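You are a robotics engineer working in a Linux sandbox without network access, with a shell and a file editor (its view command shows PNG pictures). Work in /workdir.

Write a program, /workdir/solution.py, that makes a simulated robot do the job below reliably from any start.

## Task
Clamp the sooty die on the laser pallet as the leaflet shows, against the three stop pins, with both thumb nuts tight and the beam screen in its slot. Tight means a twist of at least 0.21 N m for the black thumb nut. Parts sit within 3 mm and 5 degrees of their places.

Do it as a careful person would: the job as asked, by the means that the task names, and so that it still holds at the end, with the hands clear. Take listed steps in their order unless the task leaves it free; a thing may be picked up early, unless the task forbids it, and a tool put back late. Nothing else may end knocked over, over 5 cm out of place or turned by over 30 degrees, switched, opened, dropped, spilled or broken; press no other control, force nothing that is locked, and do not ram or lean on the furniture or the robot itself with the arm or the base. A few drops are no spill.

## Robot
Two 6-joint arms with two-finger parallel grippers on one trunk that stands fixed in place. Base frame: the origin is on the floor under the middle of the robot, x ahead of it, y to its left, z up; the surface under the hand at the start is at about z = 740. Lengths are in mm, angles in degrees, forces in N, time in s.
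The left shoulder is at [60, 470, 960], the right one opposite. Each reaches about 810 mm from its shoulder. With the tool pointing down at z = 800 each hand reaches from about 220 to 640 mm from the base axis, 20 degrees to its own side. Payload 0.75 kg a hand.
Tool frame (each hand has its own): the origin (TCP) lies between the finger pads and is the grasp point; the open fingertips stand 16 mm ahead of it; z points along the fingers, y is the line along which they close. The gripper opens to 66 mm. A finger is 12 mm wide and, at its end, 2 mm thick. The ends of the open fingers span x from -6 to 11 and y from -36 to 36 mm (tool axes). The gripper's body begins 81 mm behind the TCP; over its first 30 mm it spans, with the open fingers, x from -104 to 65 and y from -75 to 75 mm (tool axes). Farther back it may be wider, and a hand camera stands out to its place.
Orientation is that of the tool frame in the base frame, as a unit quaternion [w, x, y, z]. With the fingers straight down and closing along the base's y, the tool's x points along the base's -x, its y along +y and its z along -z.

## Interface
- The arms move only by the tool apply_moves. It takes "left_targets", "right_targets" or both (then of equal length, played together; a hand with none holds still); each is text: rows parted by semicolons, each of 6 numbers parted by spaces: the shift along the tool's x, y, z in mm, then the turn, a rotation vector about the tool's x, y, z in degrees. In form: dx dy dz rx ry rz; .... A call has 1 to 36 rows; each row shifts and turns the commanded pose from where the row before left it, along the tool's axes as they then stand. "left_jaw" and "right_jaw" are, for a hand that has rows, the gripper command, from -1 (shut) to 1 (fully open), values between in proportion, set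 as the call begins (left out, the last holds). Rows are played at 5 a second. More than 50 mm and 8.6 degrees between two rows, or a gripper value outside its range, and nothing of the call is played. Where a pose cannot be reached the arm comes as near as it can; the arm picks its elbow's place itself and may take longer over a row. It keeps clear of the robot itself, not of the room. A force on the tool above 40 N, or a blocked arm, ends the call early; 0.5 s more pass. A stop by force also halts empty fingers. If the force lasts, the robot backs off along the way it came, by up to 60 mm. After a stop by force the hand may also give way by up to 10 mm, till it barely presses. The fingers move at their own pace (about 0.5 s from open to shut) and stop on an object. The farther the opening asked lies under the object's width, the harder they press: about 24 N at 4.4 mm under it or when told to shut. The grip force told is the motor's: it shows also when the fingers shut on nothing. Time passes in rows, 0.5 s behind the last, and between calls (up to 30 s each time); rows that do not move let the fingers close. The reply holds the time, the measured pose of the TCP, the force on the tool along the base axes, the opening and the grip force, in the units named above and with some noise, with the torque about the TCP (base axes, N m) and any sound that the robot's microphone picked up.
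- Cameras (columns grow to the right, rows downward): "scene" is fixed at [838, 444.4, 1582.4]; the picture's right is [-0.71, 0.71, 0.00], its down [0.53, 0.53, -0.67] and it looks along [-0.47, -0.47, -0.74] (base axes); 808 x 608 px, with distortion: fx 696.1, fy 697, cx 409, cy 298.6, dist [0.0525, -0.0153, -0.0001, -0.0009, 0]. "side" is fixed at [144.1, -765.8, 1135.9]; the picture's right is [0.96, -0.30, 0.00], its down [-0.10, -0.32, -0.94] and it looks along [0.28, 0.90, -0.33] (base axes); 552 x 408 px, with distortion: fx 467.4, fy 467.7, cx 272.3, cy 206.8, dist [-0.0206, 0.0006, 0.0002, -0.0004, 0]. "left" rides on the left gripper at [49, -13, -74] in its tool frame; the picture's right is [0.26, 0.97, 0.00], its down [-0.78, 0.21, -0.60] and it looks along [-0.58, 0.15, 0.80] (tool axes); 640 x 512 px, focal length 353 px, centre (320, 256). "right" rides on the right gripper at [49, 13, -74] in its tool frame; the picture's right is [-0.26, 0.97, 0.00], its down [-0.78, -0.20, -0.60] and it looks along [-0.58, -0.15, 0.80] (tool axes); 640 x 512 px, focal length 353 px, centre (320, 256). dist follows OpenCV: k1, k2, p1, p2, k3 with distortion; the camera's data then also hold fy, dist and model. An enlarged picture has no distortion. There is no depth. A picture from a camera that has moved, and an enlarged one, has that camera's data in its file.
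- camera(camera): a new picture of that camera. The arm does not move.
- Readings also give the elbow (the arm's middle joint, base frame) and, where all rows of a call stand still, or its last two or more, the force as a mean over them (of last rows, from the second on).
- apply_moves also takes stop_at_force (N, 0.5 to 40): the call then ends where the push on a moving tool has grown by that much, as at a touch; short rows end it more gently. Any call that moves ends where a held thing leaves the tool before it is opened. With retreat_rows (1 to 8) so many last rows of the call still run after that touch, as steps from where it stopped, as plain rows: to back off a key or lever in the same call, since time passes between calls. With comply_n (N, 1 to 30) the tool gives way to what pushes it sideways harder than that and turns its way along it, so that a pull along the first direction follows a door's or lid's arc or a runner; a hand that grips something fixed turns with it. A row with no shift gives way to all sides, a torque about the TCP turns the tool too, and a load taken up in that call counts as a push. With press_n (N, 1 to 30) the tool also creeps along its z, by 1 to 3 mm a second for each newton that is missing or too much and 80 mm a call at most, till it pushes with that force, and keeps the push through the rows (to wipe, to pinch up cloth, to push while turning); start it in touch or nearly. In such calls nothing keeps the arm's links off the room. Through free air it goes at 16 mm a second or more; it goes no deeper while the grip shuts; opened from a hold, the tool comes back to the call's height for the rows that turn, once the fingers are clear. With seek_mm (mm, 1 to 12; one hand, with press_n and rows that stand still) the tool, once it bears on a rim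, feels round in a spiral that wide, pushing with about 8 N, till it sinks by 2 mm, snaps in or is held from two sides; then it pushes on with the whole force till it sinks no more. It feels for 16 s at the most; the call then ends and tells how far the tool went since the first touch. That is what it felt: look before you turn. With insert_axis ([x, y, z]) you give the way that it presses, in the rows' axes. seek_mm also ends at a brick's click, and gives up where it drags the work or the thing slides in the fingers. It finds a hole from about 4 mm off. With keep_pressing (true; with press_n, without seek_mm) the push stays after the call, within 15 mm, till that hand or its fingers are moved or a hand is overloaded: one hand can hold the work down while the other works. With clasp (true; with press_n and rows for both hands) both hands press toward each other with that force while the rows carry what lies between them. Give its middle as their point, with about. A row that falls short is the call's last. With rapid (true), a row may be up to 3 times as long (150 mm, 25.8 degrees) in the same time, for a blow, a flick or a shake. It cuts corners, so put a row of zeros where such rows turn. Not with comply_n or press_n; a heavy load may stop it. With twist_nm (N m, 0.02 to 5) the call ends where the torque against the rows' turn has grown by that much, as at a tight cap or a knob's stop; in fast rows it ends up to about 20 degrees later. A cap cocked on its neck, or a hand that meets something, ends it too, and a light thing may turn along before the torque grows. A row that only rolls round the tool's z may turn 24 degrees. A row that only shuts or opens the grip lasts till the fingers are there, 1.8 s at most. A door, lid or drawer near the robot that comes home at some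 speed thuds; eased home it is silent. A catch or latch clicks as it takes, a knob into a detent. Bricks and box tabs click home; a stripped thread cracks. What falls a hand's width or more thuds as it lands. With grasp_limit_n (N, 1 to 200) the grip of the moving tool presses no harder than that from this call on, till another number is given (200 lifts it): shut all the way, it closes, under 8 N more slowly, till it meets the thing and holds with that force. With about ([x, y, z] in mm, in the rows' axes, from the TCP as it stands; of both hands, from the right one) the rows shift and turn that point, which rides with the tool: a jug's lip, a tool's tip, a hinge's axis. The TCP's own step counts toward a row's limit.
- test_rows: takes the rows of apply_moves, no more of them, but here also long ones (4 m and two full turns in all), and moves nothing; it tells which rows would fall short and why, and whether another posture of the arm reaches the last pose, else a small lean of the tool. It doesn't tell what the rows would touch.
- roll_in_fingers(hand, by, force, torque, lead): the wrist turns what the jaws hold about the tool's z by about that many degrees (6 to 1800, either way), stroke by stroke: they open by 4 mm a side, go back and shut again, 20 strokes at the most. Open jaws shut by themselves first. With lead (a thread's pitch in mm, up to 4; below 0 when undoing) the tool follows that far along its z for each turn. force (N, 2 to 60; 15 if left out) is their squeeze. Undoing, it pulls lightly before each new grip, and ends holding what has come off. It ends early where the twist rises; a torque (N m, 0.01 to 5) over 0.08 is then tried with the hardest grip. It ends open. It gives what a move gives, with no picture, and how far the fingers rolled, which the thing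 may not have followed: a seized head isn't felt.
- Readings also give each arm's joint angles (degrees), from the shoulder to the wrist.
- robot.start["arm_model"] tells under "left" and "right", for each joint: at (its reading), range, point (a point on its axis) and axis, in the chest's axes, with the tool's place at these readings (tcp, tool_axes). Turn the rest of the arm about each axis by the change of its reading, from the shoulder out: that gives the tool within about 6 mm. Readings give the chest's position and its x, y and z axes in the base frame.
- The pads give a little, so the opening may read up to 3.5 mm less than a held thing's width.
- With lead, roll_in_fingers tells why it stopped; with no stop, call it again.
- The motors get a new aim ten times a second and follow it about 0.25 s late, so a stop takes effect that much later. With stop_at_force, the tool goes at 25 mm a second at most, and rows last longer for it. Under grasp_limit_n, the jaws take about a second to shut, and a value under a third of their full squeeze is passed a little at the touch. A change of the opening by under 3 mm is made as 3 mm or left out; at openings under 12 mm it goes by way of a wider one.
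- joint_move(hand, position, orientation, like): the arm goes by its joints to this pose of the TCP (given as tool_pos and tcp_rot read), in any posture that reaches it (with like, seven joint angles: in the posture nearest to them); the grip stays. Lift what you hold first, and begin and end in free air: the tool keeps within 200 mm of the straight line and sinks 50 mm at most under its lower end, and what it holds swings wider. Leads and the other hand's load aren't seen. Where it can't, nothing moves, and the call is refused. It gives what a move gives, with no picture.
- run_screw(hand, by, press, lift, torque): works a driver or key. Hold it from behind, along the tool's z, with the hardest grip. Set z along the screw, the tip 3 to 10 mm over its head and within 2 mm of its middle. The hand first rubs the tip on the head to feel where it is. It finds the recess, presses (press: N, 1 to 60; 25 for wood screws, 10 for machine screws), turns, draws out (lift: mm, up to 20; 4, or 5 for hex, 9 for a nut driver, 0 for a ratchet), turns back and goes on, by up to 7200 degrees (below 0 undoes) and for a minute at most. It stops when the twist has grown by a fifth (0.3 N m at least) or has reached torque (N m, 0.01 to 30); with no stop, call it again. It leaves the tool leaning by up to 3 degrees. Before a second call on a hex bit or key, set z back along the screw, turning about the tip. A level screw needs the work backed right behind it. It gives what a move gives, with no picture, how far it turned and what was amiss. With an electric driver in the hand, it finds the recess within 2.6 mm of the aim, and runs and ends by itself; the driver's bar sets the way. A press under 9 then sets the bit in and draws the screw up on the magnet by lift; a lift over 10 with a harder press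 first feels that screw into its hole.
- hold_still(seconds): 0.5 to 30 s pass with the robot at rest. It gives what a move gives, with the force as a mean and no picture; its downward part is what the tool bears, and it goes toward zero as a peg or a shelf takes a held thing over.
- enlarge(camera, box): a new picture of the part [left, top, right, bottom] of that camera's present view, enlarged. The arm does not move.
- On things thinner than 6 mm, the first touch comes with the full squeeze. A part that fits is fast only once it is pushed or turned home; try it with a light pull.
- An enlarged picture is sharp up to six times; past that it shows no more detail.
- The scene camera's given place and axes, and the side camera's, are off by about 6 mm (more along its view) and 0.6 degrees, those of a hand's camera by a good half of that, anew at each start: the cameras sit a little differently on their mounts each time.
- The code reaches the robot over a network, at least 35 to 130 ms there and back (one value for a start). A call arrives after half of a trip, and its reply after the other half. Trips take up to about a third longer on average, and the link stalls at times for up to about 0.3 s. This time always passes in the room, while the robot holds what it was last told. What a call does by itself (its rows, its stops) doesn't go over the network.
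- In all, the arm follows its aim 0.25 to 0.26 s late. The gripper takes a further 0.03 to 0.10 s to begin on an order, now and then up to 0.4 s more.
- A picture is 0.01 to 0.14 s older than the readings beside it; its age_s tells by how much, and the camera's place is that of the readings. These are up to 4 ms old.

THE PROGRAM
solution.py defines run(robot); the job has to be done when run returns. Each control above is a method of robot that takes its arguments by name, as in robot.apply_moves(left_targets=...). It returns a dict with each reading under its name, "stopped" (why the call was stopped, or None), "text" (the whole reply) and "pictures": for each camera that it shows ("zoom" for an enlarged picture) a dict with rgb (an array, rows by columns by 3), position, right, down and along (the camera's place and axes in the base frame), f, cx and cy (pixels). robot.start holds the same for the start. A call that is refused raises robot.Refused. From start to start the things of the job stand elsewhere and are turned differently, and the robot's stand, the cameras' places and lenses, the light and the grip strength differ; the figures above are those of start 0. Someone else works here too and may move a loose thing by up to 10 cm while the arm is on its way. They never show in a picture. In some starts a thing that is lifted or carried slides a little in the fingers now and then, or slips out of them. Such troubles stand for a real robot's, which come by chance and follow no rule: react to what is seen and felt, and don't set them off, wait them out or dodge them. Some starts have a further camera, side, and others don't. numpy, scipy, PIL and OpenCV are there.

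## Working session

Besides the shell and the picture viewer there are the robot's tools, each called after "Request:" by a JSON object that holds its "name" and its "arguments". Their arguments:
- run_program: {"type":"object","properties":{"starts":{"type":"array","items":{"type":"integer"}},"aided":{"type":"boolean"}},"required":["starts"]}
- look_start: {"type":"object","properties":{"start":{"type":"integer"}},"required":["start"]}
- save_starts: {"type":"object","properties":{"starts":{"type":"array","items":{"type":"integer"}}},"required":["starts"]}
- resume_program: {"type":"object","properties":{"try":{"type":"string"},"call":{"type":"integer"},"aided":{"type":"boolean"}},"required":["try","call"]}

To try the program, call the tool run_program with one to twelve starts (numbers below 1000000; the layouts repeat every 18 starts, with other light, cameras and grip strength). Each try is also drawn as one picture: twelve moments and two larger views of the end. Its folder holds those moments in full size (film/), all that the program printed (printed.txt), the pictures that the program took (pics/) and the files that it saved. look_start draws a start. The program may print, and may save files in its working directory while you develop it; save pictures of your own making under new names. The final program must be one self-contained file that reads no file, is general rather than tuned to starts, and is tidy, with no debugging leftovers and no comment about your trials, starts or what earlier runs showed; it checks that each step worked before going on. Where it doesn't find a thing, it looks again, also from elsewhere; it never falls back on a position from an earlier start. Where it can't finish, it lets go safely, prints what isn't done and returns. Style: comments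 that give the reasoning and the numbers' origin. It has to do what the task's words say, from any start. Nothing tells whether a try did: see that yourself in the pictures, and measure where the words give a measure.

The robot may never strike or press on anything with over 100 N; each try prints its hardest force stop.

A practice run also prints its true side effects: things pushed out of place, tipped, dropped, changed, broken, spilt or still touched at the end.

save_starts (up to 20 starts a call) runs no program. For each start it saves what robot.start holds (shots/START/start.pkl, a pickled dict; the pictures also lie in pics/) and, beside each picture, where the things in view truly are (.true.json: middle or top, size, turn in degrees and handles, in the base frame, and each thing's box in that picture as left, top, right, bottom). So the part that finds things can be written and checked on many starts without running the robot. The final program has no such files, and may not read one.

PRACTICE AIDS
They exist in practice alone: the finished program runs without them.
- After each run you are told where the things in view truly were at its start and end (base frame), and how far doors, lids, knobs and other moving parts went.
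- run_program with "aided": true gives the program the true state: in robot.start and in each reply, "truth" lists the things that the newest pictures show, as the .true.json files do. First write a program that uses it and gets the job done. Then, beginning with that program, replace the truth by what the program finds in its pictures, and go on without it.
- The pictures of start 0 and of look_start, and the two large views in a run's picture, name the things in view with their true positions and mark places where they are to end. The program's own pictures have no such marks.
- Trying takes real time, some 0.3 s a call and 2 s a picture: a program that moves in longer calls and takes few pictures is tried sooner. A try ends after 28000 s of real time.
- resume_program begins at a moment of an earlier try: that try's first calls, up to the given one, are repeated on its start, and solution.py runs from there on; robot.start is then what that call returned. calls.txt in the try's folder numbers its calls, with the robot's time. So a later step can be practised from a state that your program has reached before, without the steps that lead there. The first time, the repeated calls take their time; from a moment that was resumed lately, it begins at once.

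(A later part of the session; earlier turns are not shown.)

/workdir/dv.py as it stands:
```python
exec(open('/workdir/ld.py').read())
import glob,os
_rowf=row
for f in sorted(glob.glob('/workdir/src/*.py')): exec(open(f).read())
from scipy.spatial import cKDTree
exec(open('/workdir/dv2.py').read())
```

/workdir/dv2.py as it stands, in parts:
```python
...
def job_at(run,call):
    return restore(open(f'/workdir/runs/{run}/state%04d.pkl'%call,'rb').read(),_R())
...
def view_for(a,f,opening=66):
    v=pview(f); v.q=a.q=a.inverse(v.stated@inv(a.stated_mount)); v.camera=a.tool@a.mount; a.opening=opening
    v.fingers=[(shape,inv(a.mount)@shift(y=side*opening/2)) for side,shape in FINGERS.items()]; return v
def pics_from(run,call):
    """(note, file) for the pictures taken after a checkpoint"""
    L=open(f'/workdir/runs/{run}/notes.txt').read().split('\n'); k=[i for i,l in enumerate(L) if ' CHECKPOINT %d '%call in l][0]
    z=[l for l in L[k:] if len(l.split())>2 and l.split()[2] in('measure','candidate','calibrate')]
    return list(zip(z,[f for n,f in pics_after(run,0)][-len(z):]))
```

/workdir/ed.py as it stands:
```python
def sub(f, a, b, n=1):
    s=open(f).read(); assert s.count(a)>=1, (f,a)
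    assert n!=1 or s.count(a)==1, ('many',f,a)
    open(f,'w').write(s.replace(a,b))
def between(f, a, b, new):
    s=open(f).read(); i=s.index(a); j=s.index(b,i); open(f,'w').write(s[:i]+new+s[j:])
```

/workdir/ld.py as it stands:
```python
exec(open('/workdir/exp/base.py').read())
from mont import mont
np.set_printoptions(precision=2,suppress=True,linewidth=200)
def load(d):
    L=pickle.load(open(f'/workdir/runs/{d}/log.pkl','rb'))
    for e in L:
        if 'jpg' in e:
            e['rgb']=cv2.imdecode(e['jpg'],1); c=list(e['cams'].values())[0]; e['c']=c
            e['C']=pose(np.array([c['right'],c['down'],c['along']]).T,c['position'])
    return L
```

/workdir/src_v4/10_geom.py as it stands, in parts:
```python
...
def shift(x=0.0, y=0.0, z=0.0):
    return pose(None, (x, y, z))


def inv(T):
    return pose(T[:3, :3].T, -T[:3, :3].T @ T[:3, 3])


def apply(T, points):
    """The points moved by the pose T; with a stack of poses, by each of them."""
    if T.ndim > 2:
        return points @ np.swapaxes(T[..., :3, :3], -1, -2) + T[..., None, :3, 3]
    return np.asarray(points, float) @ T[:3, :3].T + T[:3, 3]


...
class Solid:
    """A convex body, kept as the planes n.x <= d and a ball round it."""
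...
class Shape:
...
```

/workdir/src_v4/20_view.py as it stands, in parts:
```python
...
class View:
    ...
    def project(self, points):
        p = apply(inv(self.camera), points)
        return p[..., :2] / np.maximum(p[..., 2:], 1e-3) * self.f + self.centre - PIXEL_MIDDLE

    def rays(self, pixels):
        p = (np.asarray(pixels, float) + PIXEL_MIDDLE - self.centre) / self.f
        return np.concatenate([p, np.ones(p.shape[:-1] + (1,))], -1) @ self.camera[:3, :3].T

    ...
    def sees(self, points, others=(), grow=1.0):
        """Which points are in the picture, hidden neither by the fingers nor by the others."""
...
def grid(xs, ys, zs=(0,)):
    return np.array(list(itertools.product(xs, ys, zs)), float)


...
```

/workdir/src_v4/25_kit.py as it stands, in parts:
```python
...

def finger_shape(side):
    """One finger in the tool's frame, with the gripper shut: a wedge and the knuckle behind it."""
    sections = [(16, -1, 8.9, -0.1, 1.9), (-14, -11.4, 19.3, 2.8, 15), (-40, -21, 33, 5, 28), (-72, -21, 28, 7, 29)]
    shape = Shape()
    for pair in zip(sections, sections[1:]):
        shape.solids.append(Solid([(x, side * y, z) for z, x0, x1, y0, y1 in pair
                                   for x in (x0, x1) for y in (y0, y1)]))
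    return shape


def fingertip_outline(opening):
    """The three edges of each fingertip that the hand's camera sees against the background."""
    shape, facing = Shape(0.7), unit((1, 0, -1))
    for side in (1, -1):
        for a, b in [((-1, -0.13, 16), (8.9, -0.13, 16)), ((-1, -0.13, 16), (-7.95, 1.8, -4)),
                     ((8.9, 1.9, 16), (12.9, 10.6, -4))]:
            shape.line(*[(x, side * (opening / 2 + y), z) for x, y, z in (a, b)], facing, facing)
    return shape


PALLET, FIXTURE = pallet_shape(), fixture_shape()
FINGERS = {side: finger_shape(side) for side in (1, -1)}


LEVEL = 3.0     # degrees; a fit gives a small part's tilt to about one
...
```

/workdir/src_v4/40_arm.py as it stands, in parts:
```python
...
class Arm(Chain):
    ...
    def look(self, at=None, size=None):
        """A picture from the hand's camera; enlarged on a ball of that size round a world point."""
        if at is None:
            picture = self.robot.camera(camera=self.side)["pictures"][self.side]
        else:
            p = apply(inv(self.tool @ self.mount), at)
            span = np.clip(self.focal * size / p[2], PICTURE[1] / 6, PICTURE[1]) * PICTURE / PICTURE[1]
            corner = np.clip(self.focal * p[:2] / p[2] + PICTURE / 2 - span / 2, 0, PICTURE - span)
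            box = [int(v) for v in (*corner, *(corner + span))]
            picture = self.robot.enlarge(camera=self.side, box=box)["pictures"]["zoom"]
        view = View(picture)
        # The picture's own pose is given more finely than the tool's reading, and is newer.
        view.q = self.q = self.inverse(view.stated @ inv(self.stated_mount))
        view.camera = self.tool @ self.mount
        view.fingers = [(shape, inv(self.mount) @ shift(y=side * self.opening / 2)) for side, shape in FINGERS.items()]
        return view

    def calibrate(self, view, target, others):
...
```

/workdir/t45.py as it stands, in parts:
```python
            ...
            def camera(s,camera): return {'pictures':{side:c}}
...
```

View /workdir/pics/m.png

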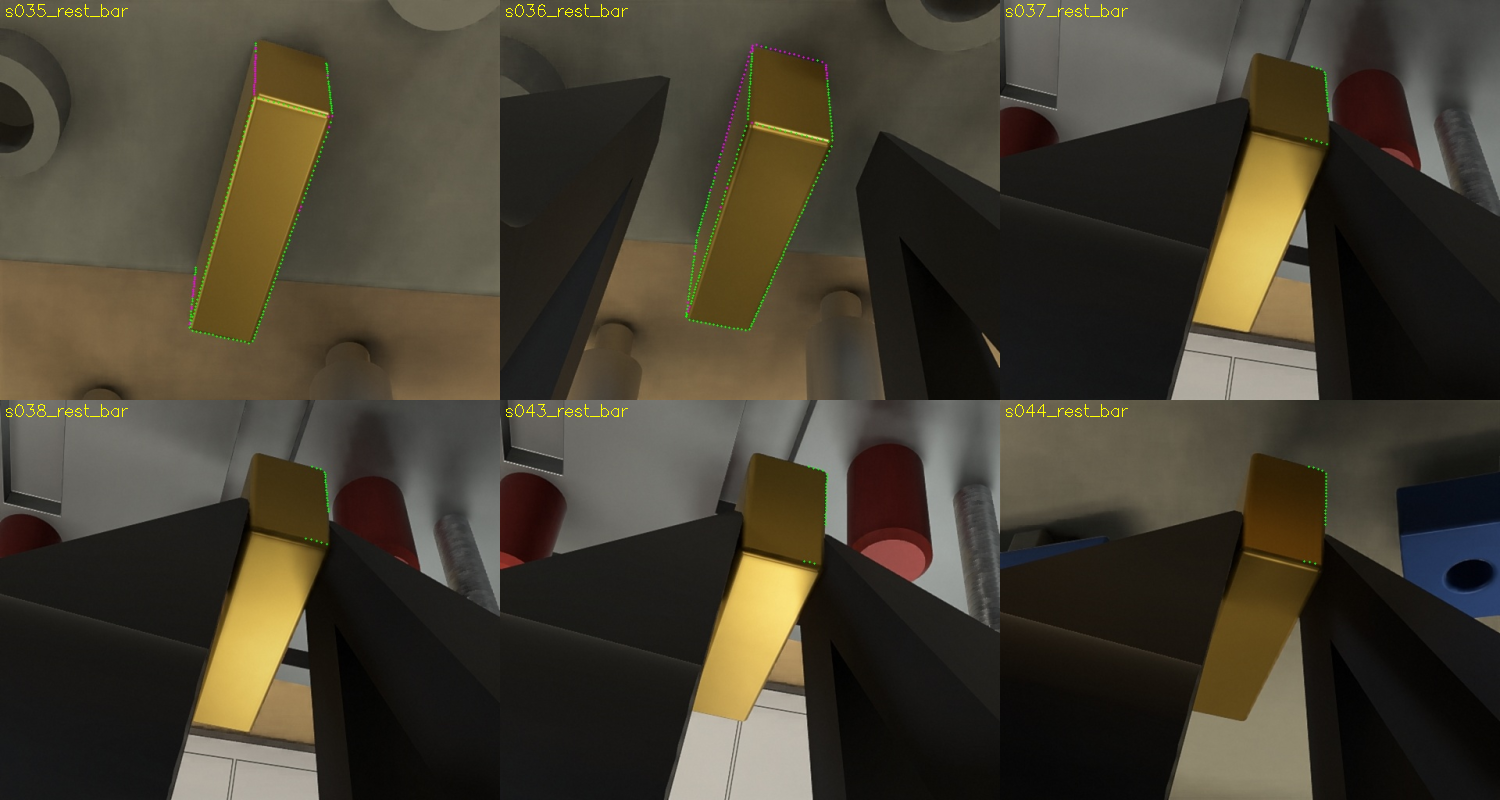

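```bash
cd /workdir && cat dv2.py; grep -h "fingers " runs/019_start*/notes.txt | cut -c1-100; ls runs/019_start42/ | grep state; grep -n "" runs/019_start42/calls.txt | sed -n 184,205p | cut -c1-160
```

```text
def mkview(e):
    p=dict(e['c']); p['rgb']=e['rgb']; return View(p)
def draw(view,items,others=(),k=1,im=None):
    if im is None: im=cv2.resize(view.rgb[:,:,::-1],None,fx=k,fy=k,interpolation=cv2.INTER_CUBIC).copy()
    for sh,T in items:
        pts,n=visible_edges(view,sh,T,others)
        if not len(pts): continue
        px=view.project(pts); o,_=edge_peaks(view,px,n,3); good=np.abs(o).min(1)<1
        for u,g in zip(px,good): cv2.circle(im,tuple(np.rint((u+.5)*k-.5).astype(int).tolist()),1 if k>1 else 0,(0,255,0) if g else (255,0,255),-1)
    return im
def bundle(factory,params,free,obs,iters=3,doubt=(3,3,3,2,2,2),reaches=(4,2,2),prior=1.0,R=3,gate=1.5):
    """obs: list of [views, T, others]; refines params and poses"""
    params=dict(params)
    for it in range(iters):
        sh=factory(**params); shs=[factory(**{**params,k:params[k]+0.02}) for k in free]
        H=np.eye(len(free))/prior**2; g=np.zeros(len(free)); rs=[]
        for o in obs:
            views,T,others=o[:3]; dbt=o[3] if len(o)>3 else doubt
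            f=fit_edges(views,sh,T,dbt,others,reaches=reaches); o[1]=T=f.pose; A=[];B=[];r=[]
            for v in views:
                pts,n=visible_edges(v,sh,T,others)
                if len(pts)<5: continue
                px=v.project(pts); off,st=edge_peaks(v,px,n,R); k=np.abs(off).argmin(1); off=off[np.arange(len(k)),k]; ok=np.abs(off)<gate
                pts,n,px,off=pts[ok],n[ok],px[ok],off[ok]
                if len(pts)<5: continue
                eye=apply(inv(T),v.camera[:3,3]); loc=apply(inv(T),pts); cols=[]
                for s2 in shs:
                    p2,_=s2.outline(eye); dd,j=cKDTree(p2).query(loc); cols.append(((v.project(apply(T,p2[j]))-px)*n).sum(1)/0.02*(dd<0.06))
                A.append(np.einsum('ni,nij->nj',n,pixel_jacobian(v,pts,T))); B.append(np.array(cols).T); r.append(off)
            if not A: continue
            A,B,r=np.vstack(A),np.vstack(B),np.concatenate(r); w=1/np.sqrt(1+(r/(gate/4))**2)/np.sqrt(8)/.5; rs.append(r)
            A,B,r=A*w[:,None],B*w[:,None],r*w; Hi=np.linalg.inv(A.T@A+np.diag(np.array(dbt,float)**-2))
            H+=B.T@B-B.T@A@Hi@A.T@B; g+=B.T@r-B.T@A@Hi@A.T@r
        d=np.linalg.solve(H,g)
        for k,x in zip(free,d): params[k]+=x
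        r=np.concatenate(rs)
    print('rms %.3f n %d'%(r.std(),len(r)),{k:round(float(params[k]),2) for k in free})
    print('sd',np.sqrt(np.diag(np.linalg.inv(H))).round(2))
    return params
MN={'left':pose(rot_vec([-31.06,-24.0,72.35]),[49,-13,-74]),'right':pose(rot_vec([-25.72,-33.28,100.83]),[49,13,-74])}
import json
def pview(path):
    c=json.load(open(path+'.json')); c['rgb']=cv2.imread(path+'.png')[:,:,::-1].copy(); return View(c)
import pickle
KN={'stop pin':PIN,'rest bar':BAR,'heel post':POST,'sooty die':DIE,'strap clamp':STRAP,'black thumb nut':NUT,'beam screen':SCREEN}
def survey(s):
    d=pickle.load(open(f'/workdir/runs/013_start{s}/survey.pkl','rb'))
    for e in d['log']:
        v=View(dict(rgb=cv2.imdecode(e['jpg'],1),f=e['f'],cx=e['centre'][0],cy=e['centre'][1],right=[1,0,0],down=[0,1,0],along=[0,0,1],position=[0,0,0]),e['camera'])
        v.fingers=list(zip(FINGERS.values(),e['fingers'])); e['view']=v
    return d
SS=[2,4,7,8,11,12,13,15,16,17,18,23]
def note(*a): pass
class _R:
    start={}; Refused=Exception
def job_at(run,call):
    return restore(open(f'/workdir/runs/{run}/state%04d.pkl'%call,'rb').read(),_R())
def pics_after(run,c,end=10**9):
    return [(n,f) for n,f in sorted((int(os.path.basename(f).split('_')[0]),f[:-4]) for f in glob.glob(f'/workdir/runs/{run}/pics/*.png')) if c<n<end]
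def view_for(a,f,opening=66):
    v=pview(f); v.q=a.q=a.inverse(v.stated@inv(a.stated_mount)); v.camera=a.tool@a.mount; a.opening=opening
    v.fingers=[(shape,inv(a.mount)@shift(y=side*opening/2)) for side,shape in FINGERS.items()]; return v
def pics_from(run,call):
    """(note, file) for the pictures taken after a checkpoint"""
    L=open(f'/workdir/runs/{run}/notes.txt').read().split('\n'); k=[i for i,l in enumerate(L) if ' CHECKPOINT %d '%call in l][0]
    z=[l for l in L[k:] if len(l.split())>2 and l.split()[2] in('measure','candidate','calibrate')]
    return list(zip(z,[f for n,f in pics_after(run,0)][-len(z):]))
   17    2 fingers left 1.00 149 [-0.44 -3.21 -1.22]
   91   11 fingers right 0.96 143 [4.88 2.71 1.38]
   17    2 fingers left 1.00 149 [-3.26  1.02 -2.72]
   88   11 fingers right 0.97 145 [ 1.36 -0.24  1.37]
   17    2 fingers left 0.99 145 [-2.    2.62  4.7 ]
   91   11 fingers right 0.95 141 [ 2.81 -1.87 -3.73]
   12    2 fingers left 0.99 147 [ 4.29  1.61 -0.96]
  105   16 fingers right 0.99 148 [-0.52  5.49 -0.45]
   13    2 fingers left 1.00 149 [ 0.92 -0.48  3.2 ]
   77   11 fingers right 0.96 143 [-1.38 -1.4  -1.59]
   20    2 fingers left 0.99 148 [ 1.71  1.46 -3.01]
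   96   12 fingers right 0.99 148 [ 0.24  1.31 -3.87]
   13    2 fingers left 1.00 149 [ 5.85  1.66 -5.36]
   84   11 fingers right 0.99 148 [-1.1  -0.91 -5.96]
   17    2 fingers left 0.99 147 [-3.12 -0.33  4.62]
   89   11 fingers right 0.99 148 [ 2.1   1.38 -4.2 ]
   19    2 fingers left 0.99 148 [-0.3  -2.89  0.05]
   93   12 fingers right 0.96 143 [ 3.77 -0.46 -7.47]
   17    2 fingers left 1.00 149 [ 2.91  0.11 -0.71]
   89   11 fingers right 0.99 148 [-2.77  4.13  1.32]
   18    2 fingers left 0.96 143 [ 4.01 -0.62 -4.66]
   86   11 fingers right 1.00 149 [-3.02  1.53 -3.36]
   12    2 fingers left 1.00 147 [-4.01  1.63  6.63]
   76   11 fingers right 0.99 147 [-1.23 -3.36  2.45]
state0032.pkl
state0105.pkl
state0138.pkl
state0184.pkl
184:184 331.0 s enlarge
185:185 335.7 s apply_moves
186:186 336.4 s joint_move
187:187 336.5 s camera
188:188 336.6 s enlarge
189:189 339.1 s apply_moves
190:190 341.5 s apply_moves
191:191 341.6 s enlarge
192:192 343.7 s apply_moves
193:193 344.9 s apply_moves
194:194 346.4 s apply_moves
195:195 351.6 s apply_moves
196:196 351.6 s camera
197:197 351.9 s enlarge
198:198 353.3 s apply_moves
199:199 354.3 s apply_moves
200:200 355.3 s apply_moves
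201:201 356.2 s apply_moves
202:202 359.7 s apply_moves
203:203 359.8 s camera
204:204 360.0 s enlarge
205:205 361.5 s apply_moves
```

```bash
cd /workdir && cat > t60.py <<'EOF'
exec(open('dv.py').read())
import sys
def fing(v,im):
    for (shape,T),col in zip(v.fingers,((0,255,0),(255,128,0))):
        for k,solid in enumerate(shape.solids):
            px=np.clip(v.project(apply(v.camera@T,solid.corners)),-2e4,2e4).astype(np.int32)
            cv2.polylines(im,[cv2.convexHull(px)],True,[(0,255,0),(0,255,255),(255,0,255)][k],1)
    return im
out=[]
for run,call in (('019_start42',184),('019_start48',None),('019_start36',None)):
    cps=[int(l.split()[3]) for l in open(f'runs/{run}/notes.txt') if ' CHECKPOINT ' in l]; call=cps[3]
    job=job_at(run,call); z=pics_from(run,call)
    k=[i for i,(l,f) in enumerate(z) if 'measure rest bar' in l][2]
    a=job.hands[0]; print(a.mount[:3,3])
    for l,f in z[k-1:k+1]:
        v=view_for(a,f,11.2); im=(255*(v.rgb[:,:,::-1]/255)**0.55).astype(np.uint8).copy(); out.append(cv2.resize(fing(v,im),(640,512))); print(l,f)
cv2.imwrite('pics/m.png',np.vstack([np.hstack(out[0::2]),np.hstack(out[1::2])]))
EOF
python t60.py
```

```text
[ 42.49 -14.65 -68.09]
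  692   74 calibrate left 0.96 129 [-0.04  0.28  0.27  0.07  0.08 -0.27] [0.56 0.54 0.44 0.11 0.12 0.13] /workdir/runs/019_start42/pics/229_left
  694   75 measure rest bar 1.00 24 [ 0.59  0.16  0.77  0.59 -1.92 -0.03] [ 1.24 25.3  42.51] /workdir/runs/019_start42/pics/230_zoom
[ 52.97 -14.65 -79.98]
  714   82 calibrate left 0.83 355 [ 0.07 -0.5   0.07 -0.19 -0.05 -0.31] [0.58 0.54 0.45 0.12 0.12 0.13] /workdir/runs/019_start48/pics/238_left
  716   83 measure rest bar 0.85 89 [ 0.56 -0.3   0.26  0.23 -0.62 -0.32] [ 0.02 23.57 43.33] /workdir/runs/019_start48/pics/239_zoom
[ 48.47 -10.1  -72.4 ]
  647   73 calibrate left 0.87 253 [ 0.05 -0.    0.   -0.09 -0.17 -0.2 ] [0.6  0.59 0.47 0.12 0.12 0.15] /workdir/runs/019_start36/pics/205_left
  649   73 measure rest bar 0.90 96 [ 1.51 -0.28  0.43  1.02  0.37 -0.15] [ 0.88 24.64 41.74] /workdir/runs/019_start36/pics/206_zoom
```

View /workdir/pics/m.png

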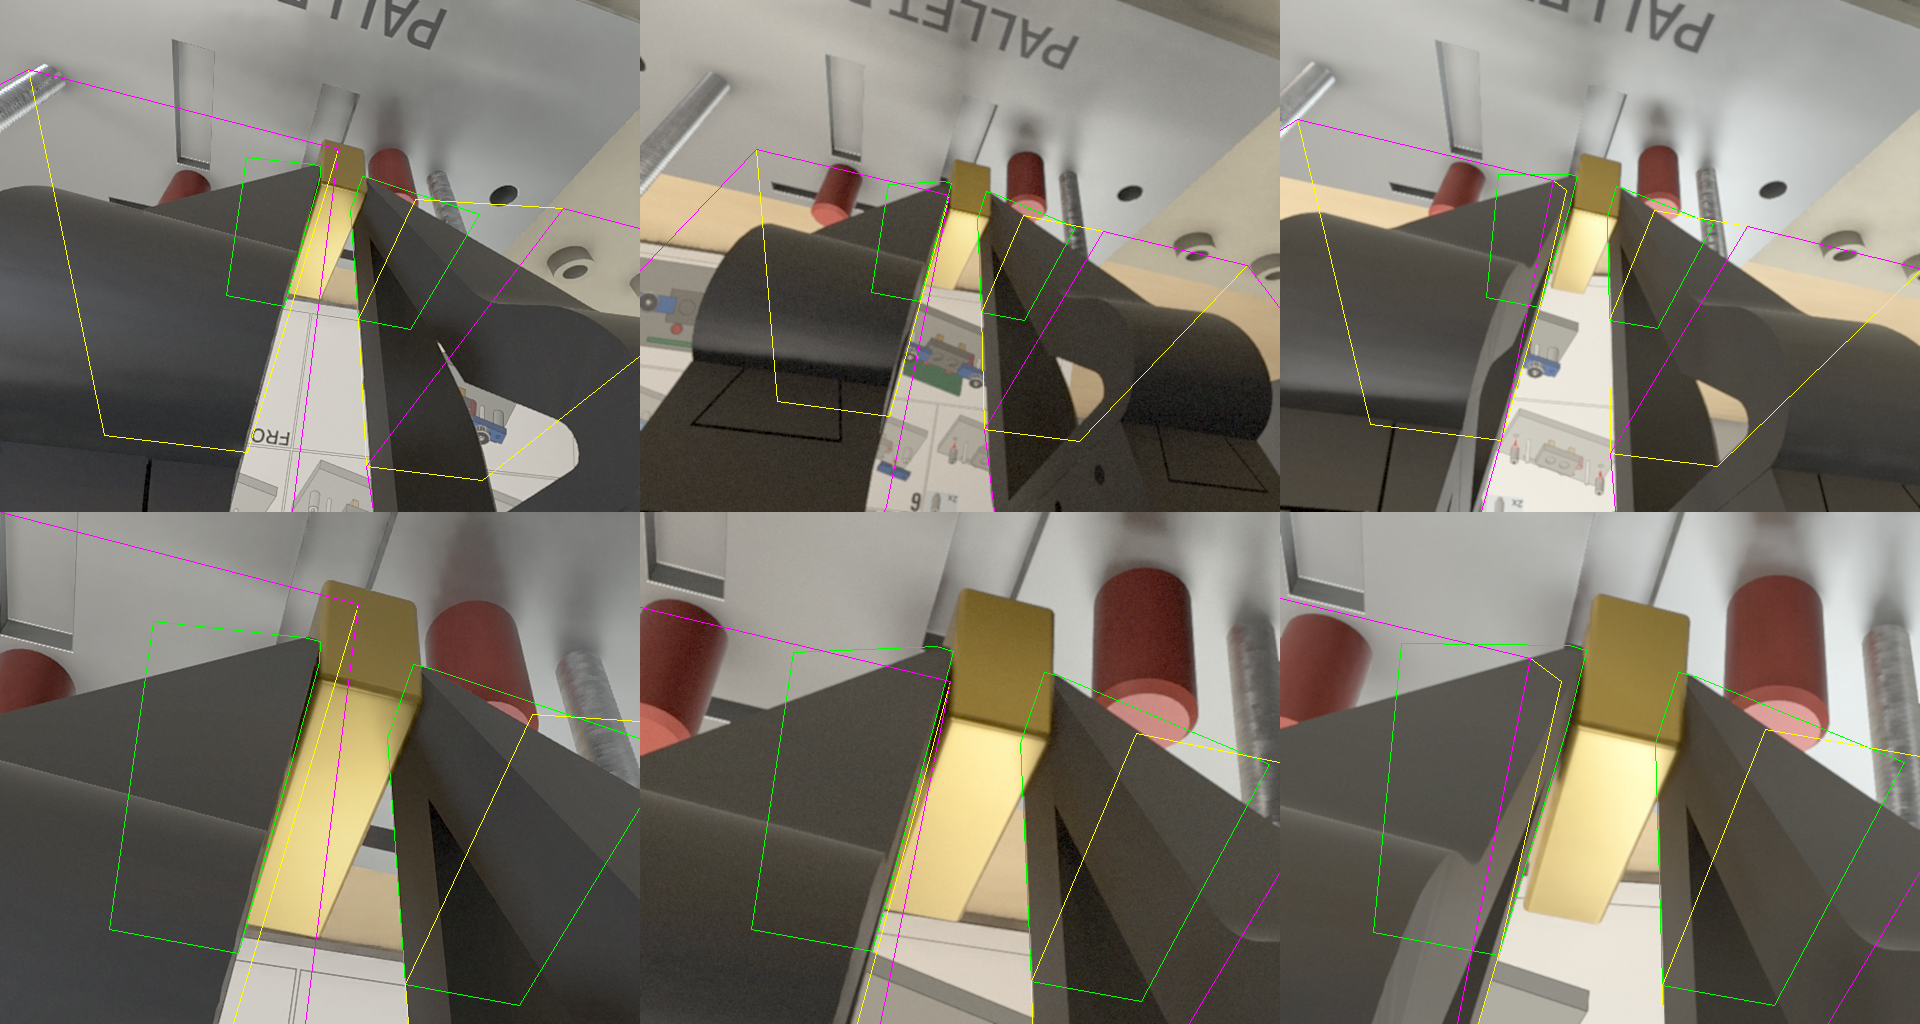

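```bash
cd /workdir && cat > t61.py <<'EOF'
exec(open('dv.py').read())
P={'019_start42':[(30,186),(160,218),(297,250)],'019_start48':[(125,225),(200,243),(282,262)],'019_start36':[(30,212),(150,240),(255,263)]}
L=[]
for run,pts in P.items():
    cps=[int(l.split()[3]) for l in open(f'runs/{run}/notes.txt') if ' CHECKPOINT ' in l]; call=cps[3]
    job=job_at(run,call); z=pics_from(run,call)
    k=[i for i,(l,f) in enumerate(z) if 'measure rest bar' in l][2]
    a=job.hands[0]; v=view_for(a,z[k-1][1],11.2); v.camera=a.mount
    r=v.rays(np.array(pts,float)); e=a.mount[:3,3]
    for zz in (-30,-35,-40,-45,-50):
        p=e+r*((zz-e[2])/r[:,2:]); print(run,zz,'x',p[:,0].round(1),'y',(-p[:,1]-5.6).round(1))
    # wedge's front edge
EOF
python t61.py
```

```text
019_start42 -30 x [16.4 15.7 15.2] y [37.3 22.6  5. ]
019_start42 -35 x [19.8 19.2 18.8] y [33.6 20.8  5.5]
019_start42 -40 x [23.2 22.7 22.4] y [29.9 19.   6.1]
019_start42 -45 x [26.6 26.3 26. ] y [26.2 17.3  6.6]
019_start42 -50 x [30.1 29.8 29.5] y [22.5 15.5  7.1]
019_start48 -30 x [14.9 14.4 13.9] y [32.3 20.1  5.7]
019_start48 -35 x [18.7 18.3 17.8] y [30. 19.  6.]
019_start48 -40 x [22.6 22.1 21.7] y [27.7 17.9  6.4]
019_start48 -45 x [26.4 26.  25.6] y [25.4 16.8  6.7]
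019_start48 -50 x [30.2 29.8 29.5] y [23.  15.7  7. ]
019_start36 -30 x [15.2 14.5 14.2] y [36.5 20.8  5.5]
019_start36 -35 x [19.1 18.5 18.2] y [32.8 18.9  5.3]
019_start36 -40 x [23.  22.5 22.3] y [29.  16.9  5.2]
019_start36 -45 x [27.  26.5 26.3] y [25.2 15.   5.1]
019_start36 -50 x [30.9 30.5 30.4] y [21.4 13.1  5. ]
```

```bash
cd /workdir && python - <<'EOF'
from ed import *
f='src/25_kit.py'
between(f,"def finger_shape(side):","def fingertip_outline",'''# A finger's sections as (z, least x, most x, least y, most y) in the tool's frame, with the gripper
# shut. It is a wedge with a round knuckle behind it; what it can touch is reckoned as a hull round both.
FINGER_HULL = [(16, -1, 8.9, -0.1, 1.9), (-14, -11.4, 19.3, 2.8, 15), (-40, -21, 33, 5, 28), (-72, -21, 28, 7, 29)]
FINGER_ITSELF = [(16, -1, 8.9, -0.1, 1.9), (-40, -21, 21.5, 5.4, 27), (-52, -21, 31, 6.5, 27), (-72, -21, 28, 7, 29)]


def finger_shape(sections, side):
    shape = Shape()
    for pair in zip(sections, sections[1:]):
        shape.solids.append(Solid([(x, side * y, z) for z, x0, x1, y0, y1 in pair
                                   for x in (x0, x1) for y in (y0, y1)]))
    return shape


''')
sub(f,"FINGERS = {side: finger_shape(side) for side in (1, -1)}\n\n","FINGERS, FINGERS_SEEN = ({side: finger_shape(sections, side) for side in (1, -1)}\n                         for sections in (FINGER_HULL, FINGER_ITSELF))\n")
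sub('src/40_arm.py',"""        view.fingers = [(shape, inv(self.mount) @ shift(y=side * self.opening / 2)) for side, shape in FINGERS.items()]
""","""        view.fingers = [(shape, inv(self.mount) @ shift(y=side * self.opening / 2))
                        for side, shape in FINGERS_SEEN.items()]
""")
sub('dv2.py',"for side,shape in FINGERS.items()]; return v","for side,shape in FINGERS_SEEN.items()]; return v")
EOF
cat > t60.py <<'EOF'
exec(open('dv.py').read())
import sys
def fing(v,im):
    px=grid(np.arange(0,v.size[0],2),np.arange(0,v.size[1],2))[:,:2]
    pts=v.camera[:3,3]+v.rays(px)*150
    m=(~v.sees(pts)).reshape(v.size[0]//2+v.size[0]%2,-1).T.astype(np.uint8)
    m=cv2.resize(m,None,fx=2,fy=2,interpolation=0)
    cv2.drawContours(im,cv2.findContours(m,cv2.RETR_LIST,cv2.CHAIN_APPROX_SIMPLE)[0],-1,(0,255,0),1)
    cv2.drawContours(im,cv2.findContours((~v.clear).astype(np.uint8),cv2.RETR_LIST,cv2.CHAIN_APPROX_SIMPLE)[0],-1,(255,0,255),1)
    return im
out=[]
for run,h,what,op,n in (('019_start42',0,'rest bar',11.2,2),('019_start48',0,'rest bar',11.2,2),('019_start36',0,'rest bar',11.2,2),
                        ('019_start42',0,'rest bar',66,0),('019_start44',1,'die',47.9,2),('019_start36',1,'beam screen',66,0),
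                        ('019_start39',1,'strap clamp',23.7,6),('019_start45',1,'die',66,0),('019_start39',0,'thumb nut',26.2,2)):
    cps=[int(l.split()[3]) for l in open(f'runs/{run}/notes.txt') if ' CHECKPOINT ' in l]; call=cps[3]
    job=job_at(run,call); z=pics_from(run,call)
    k=[i for i,(l,f) in enumerate(z) if 'measure '+what in l][n]
    l,f=z[k-1]; a=job.hands[f.endswith('right')]; print(a.mount[:3,3],l[:60],f)
    v=view_for(a,f,op); im=(255*(v.rgb[:,:,::-1]/255)**0.55).astype(np.uint8).copy(); out.append(cv2.resize(fing(v,im),(640,512)))
cv2.imwrite('pics/m.png',np.vstack([np.hstack(out[i:i+3]) for i in (0,3,6)]))
EOF
python t60.py
```

```text
[ 42.49 -14.65 -68.09]   692   74 calibrate left 0.96 129 [-0.04  0.28  0.27  0.07  /workdir/runs/019_start42/pics/229_left
[ 52.97 -14.65 -79.98]   714   82 calibrate left 0.83 355 [ 0.07 -0.5   0.07 -0.19  /workdir/runs/019_start48/pics/238_left
[ 48.47 -10.1  -72.4 ]   647   73 calibrate left 0.87 253 [ 0.05 -0.    0.   -0.09  /workdir/runs/019_start36/pics/205_left
[ 42.49 -14.65 -68.09]   676   73 calibrate left 0.92 390 [ 1.44 -0.58  0.44 -0.26  /workdir/runs/019_start42/pics/220_left
[ 44.69  12.92 -66.59]   746   77 calibrate right 0.97 150 [ 0.32  0.99 -0.62  0.42 /workdir/runs/019_start44/pics/297_right
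[ 44.75  10.93 -74.22]  2368  160 calibrate right 0.84 479 [-0.13 -1.26 -0.31 -0.05 /workdir/runs/019_start36/pics/1123_right
[ 49.11   7.71 -73.76]  1197  131 calibrate right 0.98 241 [-0.74 -0.13  0.24  0.06 /workdir/runs/019_start39/pics/512_right
[ 51.95   9.04 -75.32]   747   80 calibrate right 0.83 603 [-0.6  -0.02  0.41  0.03 /workdir/runs/019_start45/pics/269_right
[ 44.68 -14.05 -72.54]  1270  137 calibrate left 1.00 35 [ 0.    0.45 -0.16 -0.1  - /workdir/runs/019_start39/pics/555_left
```

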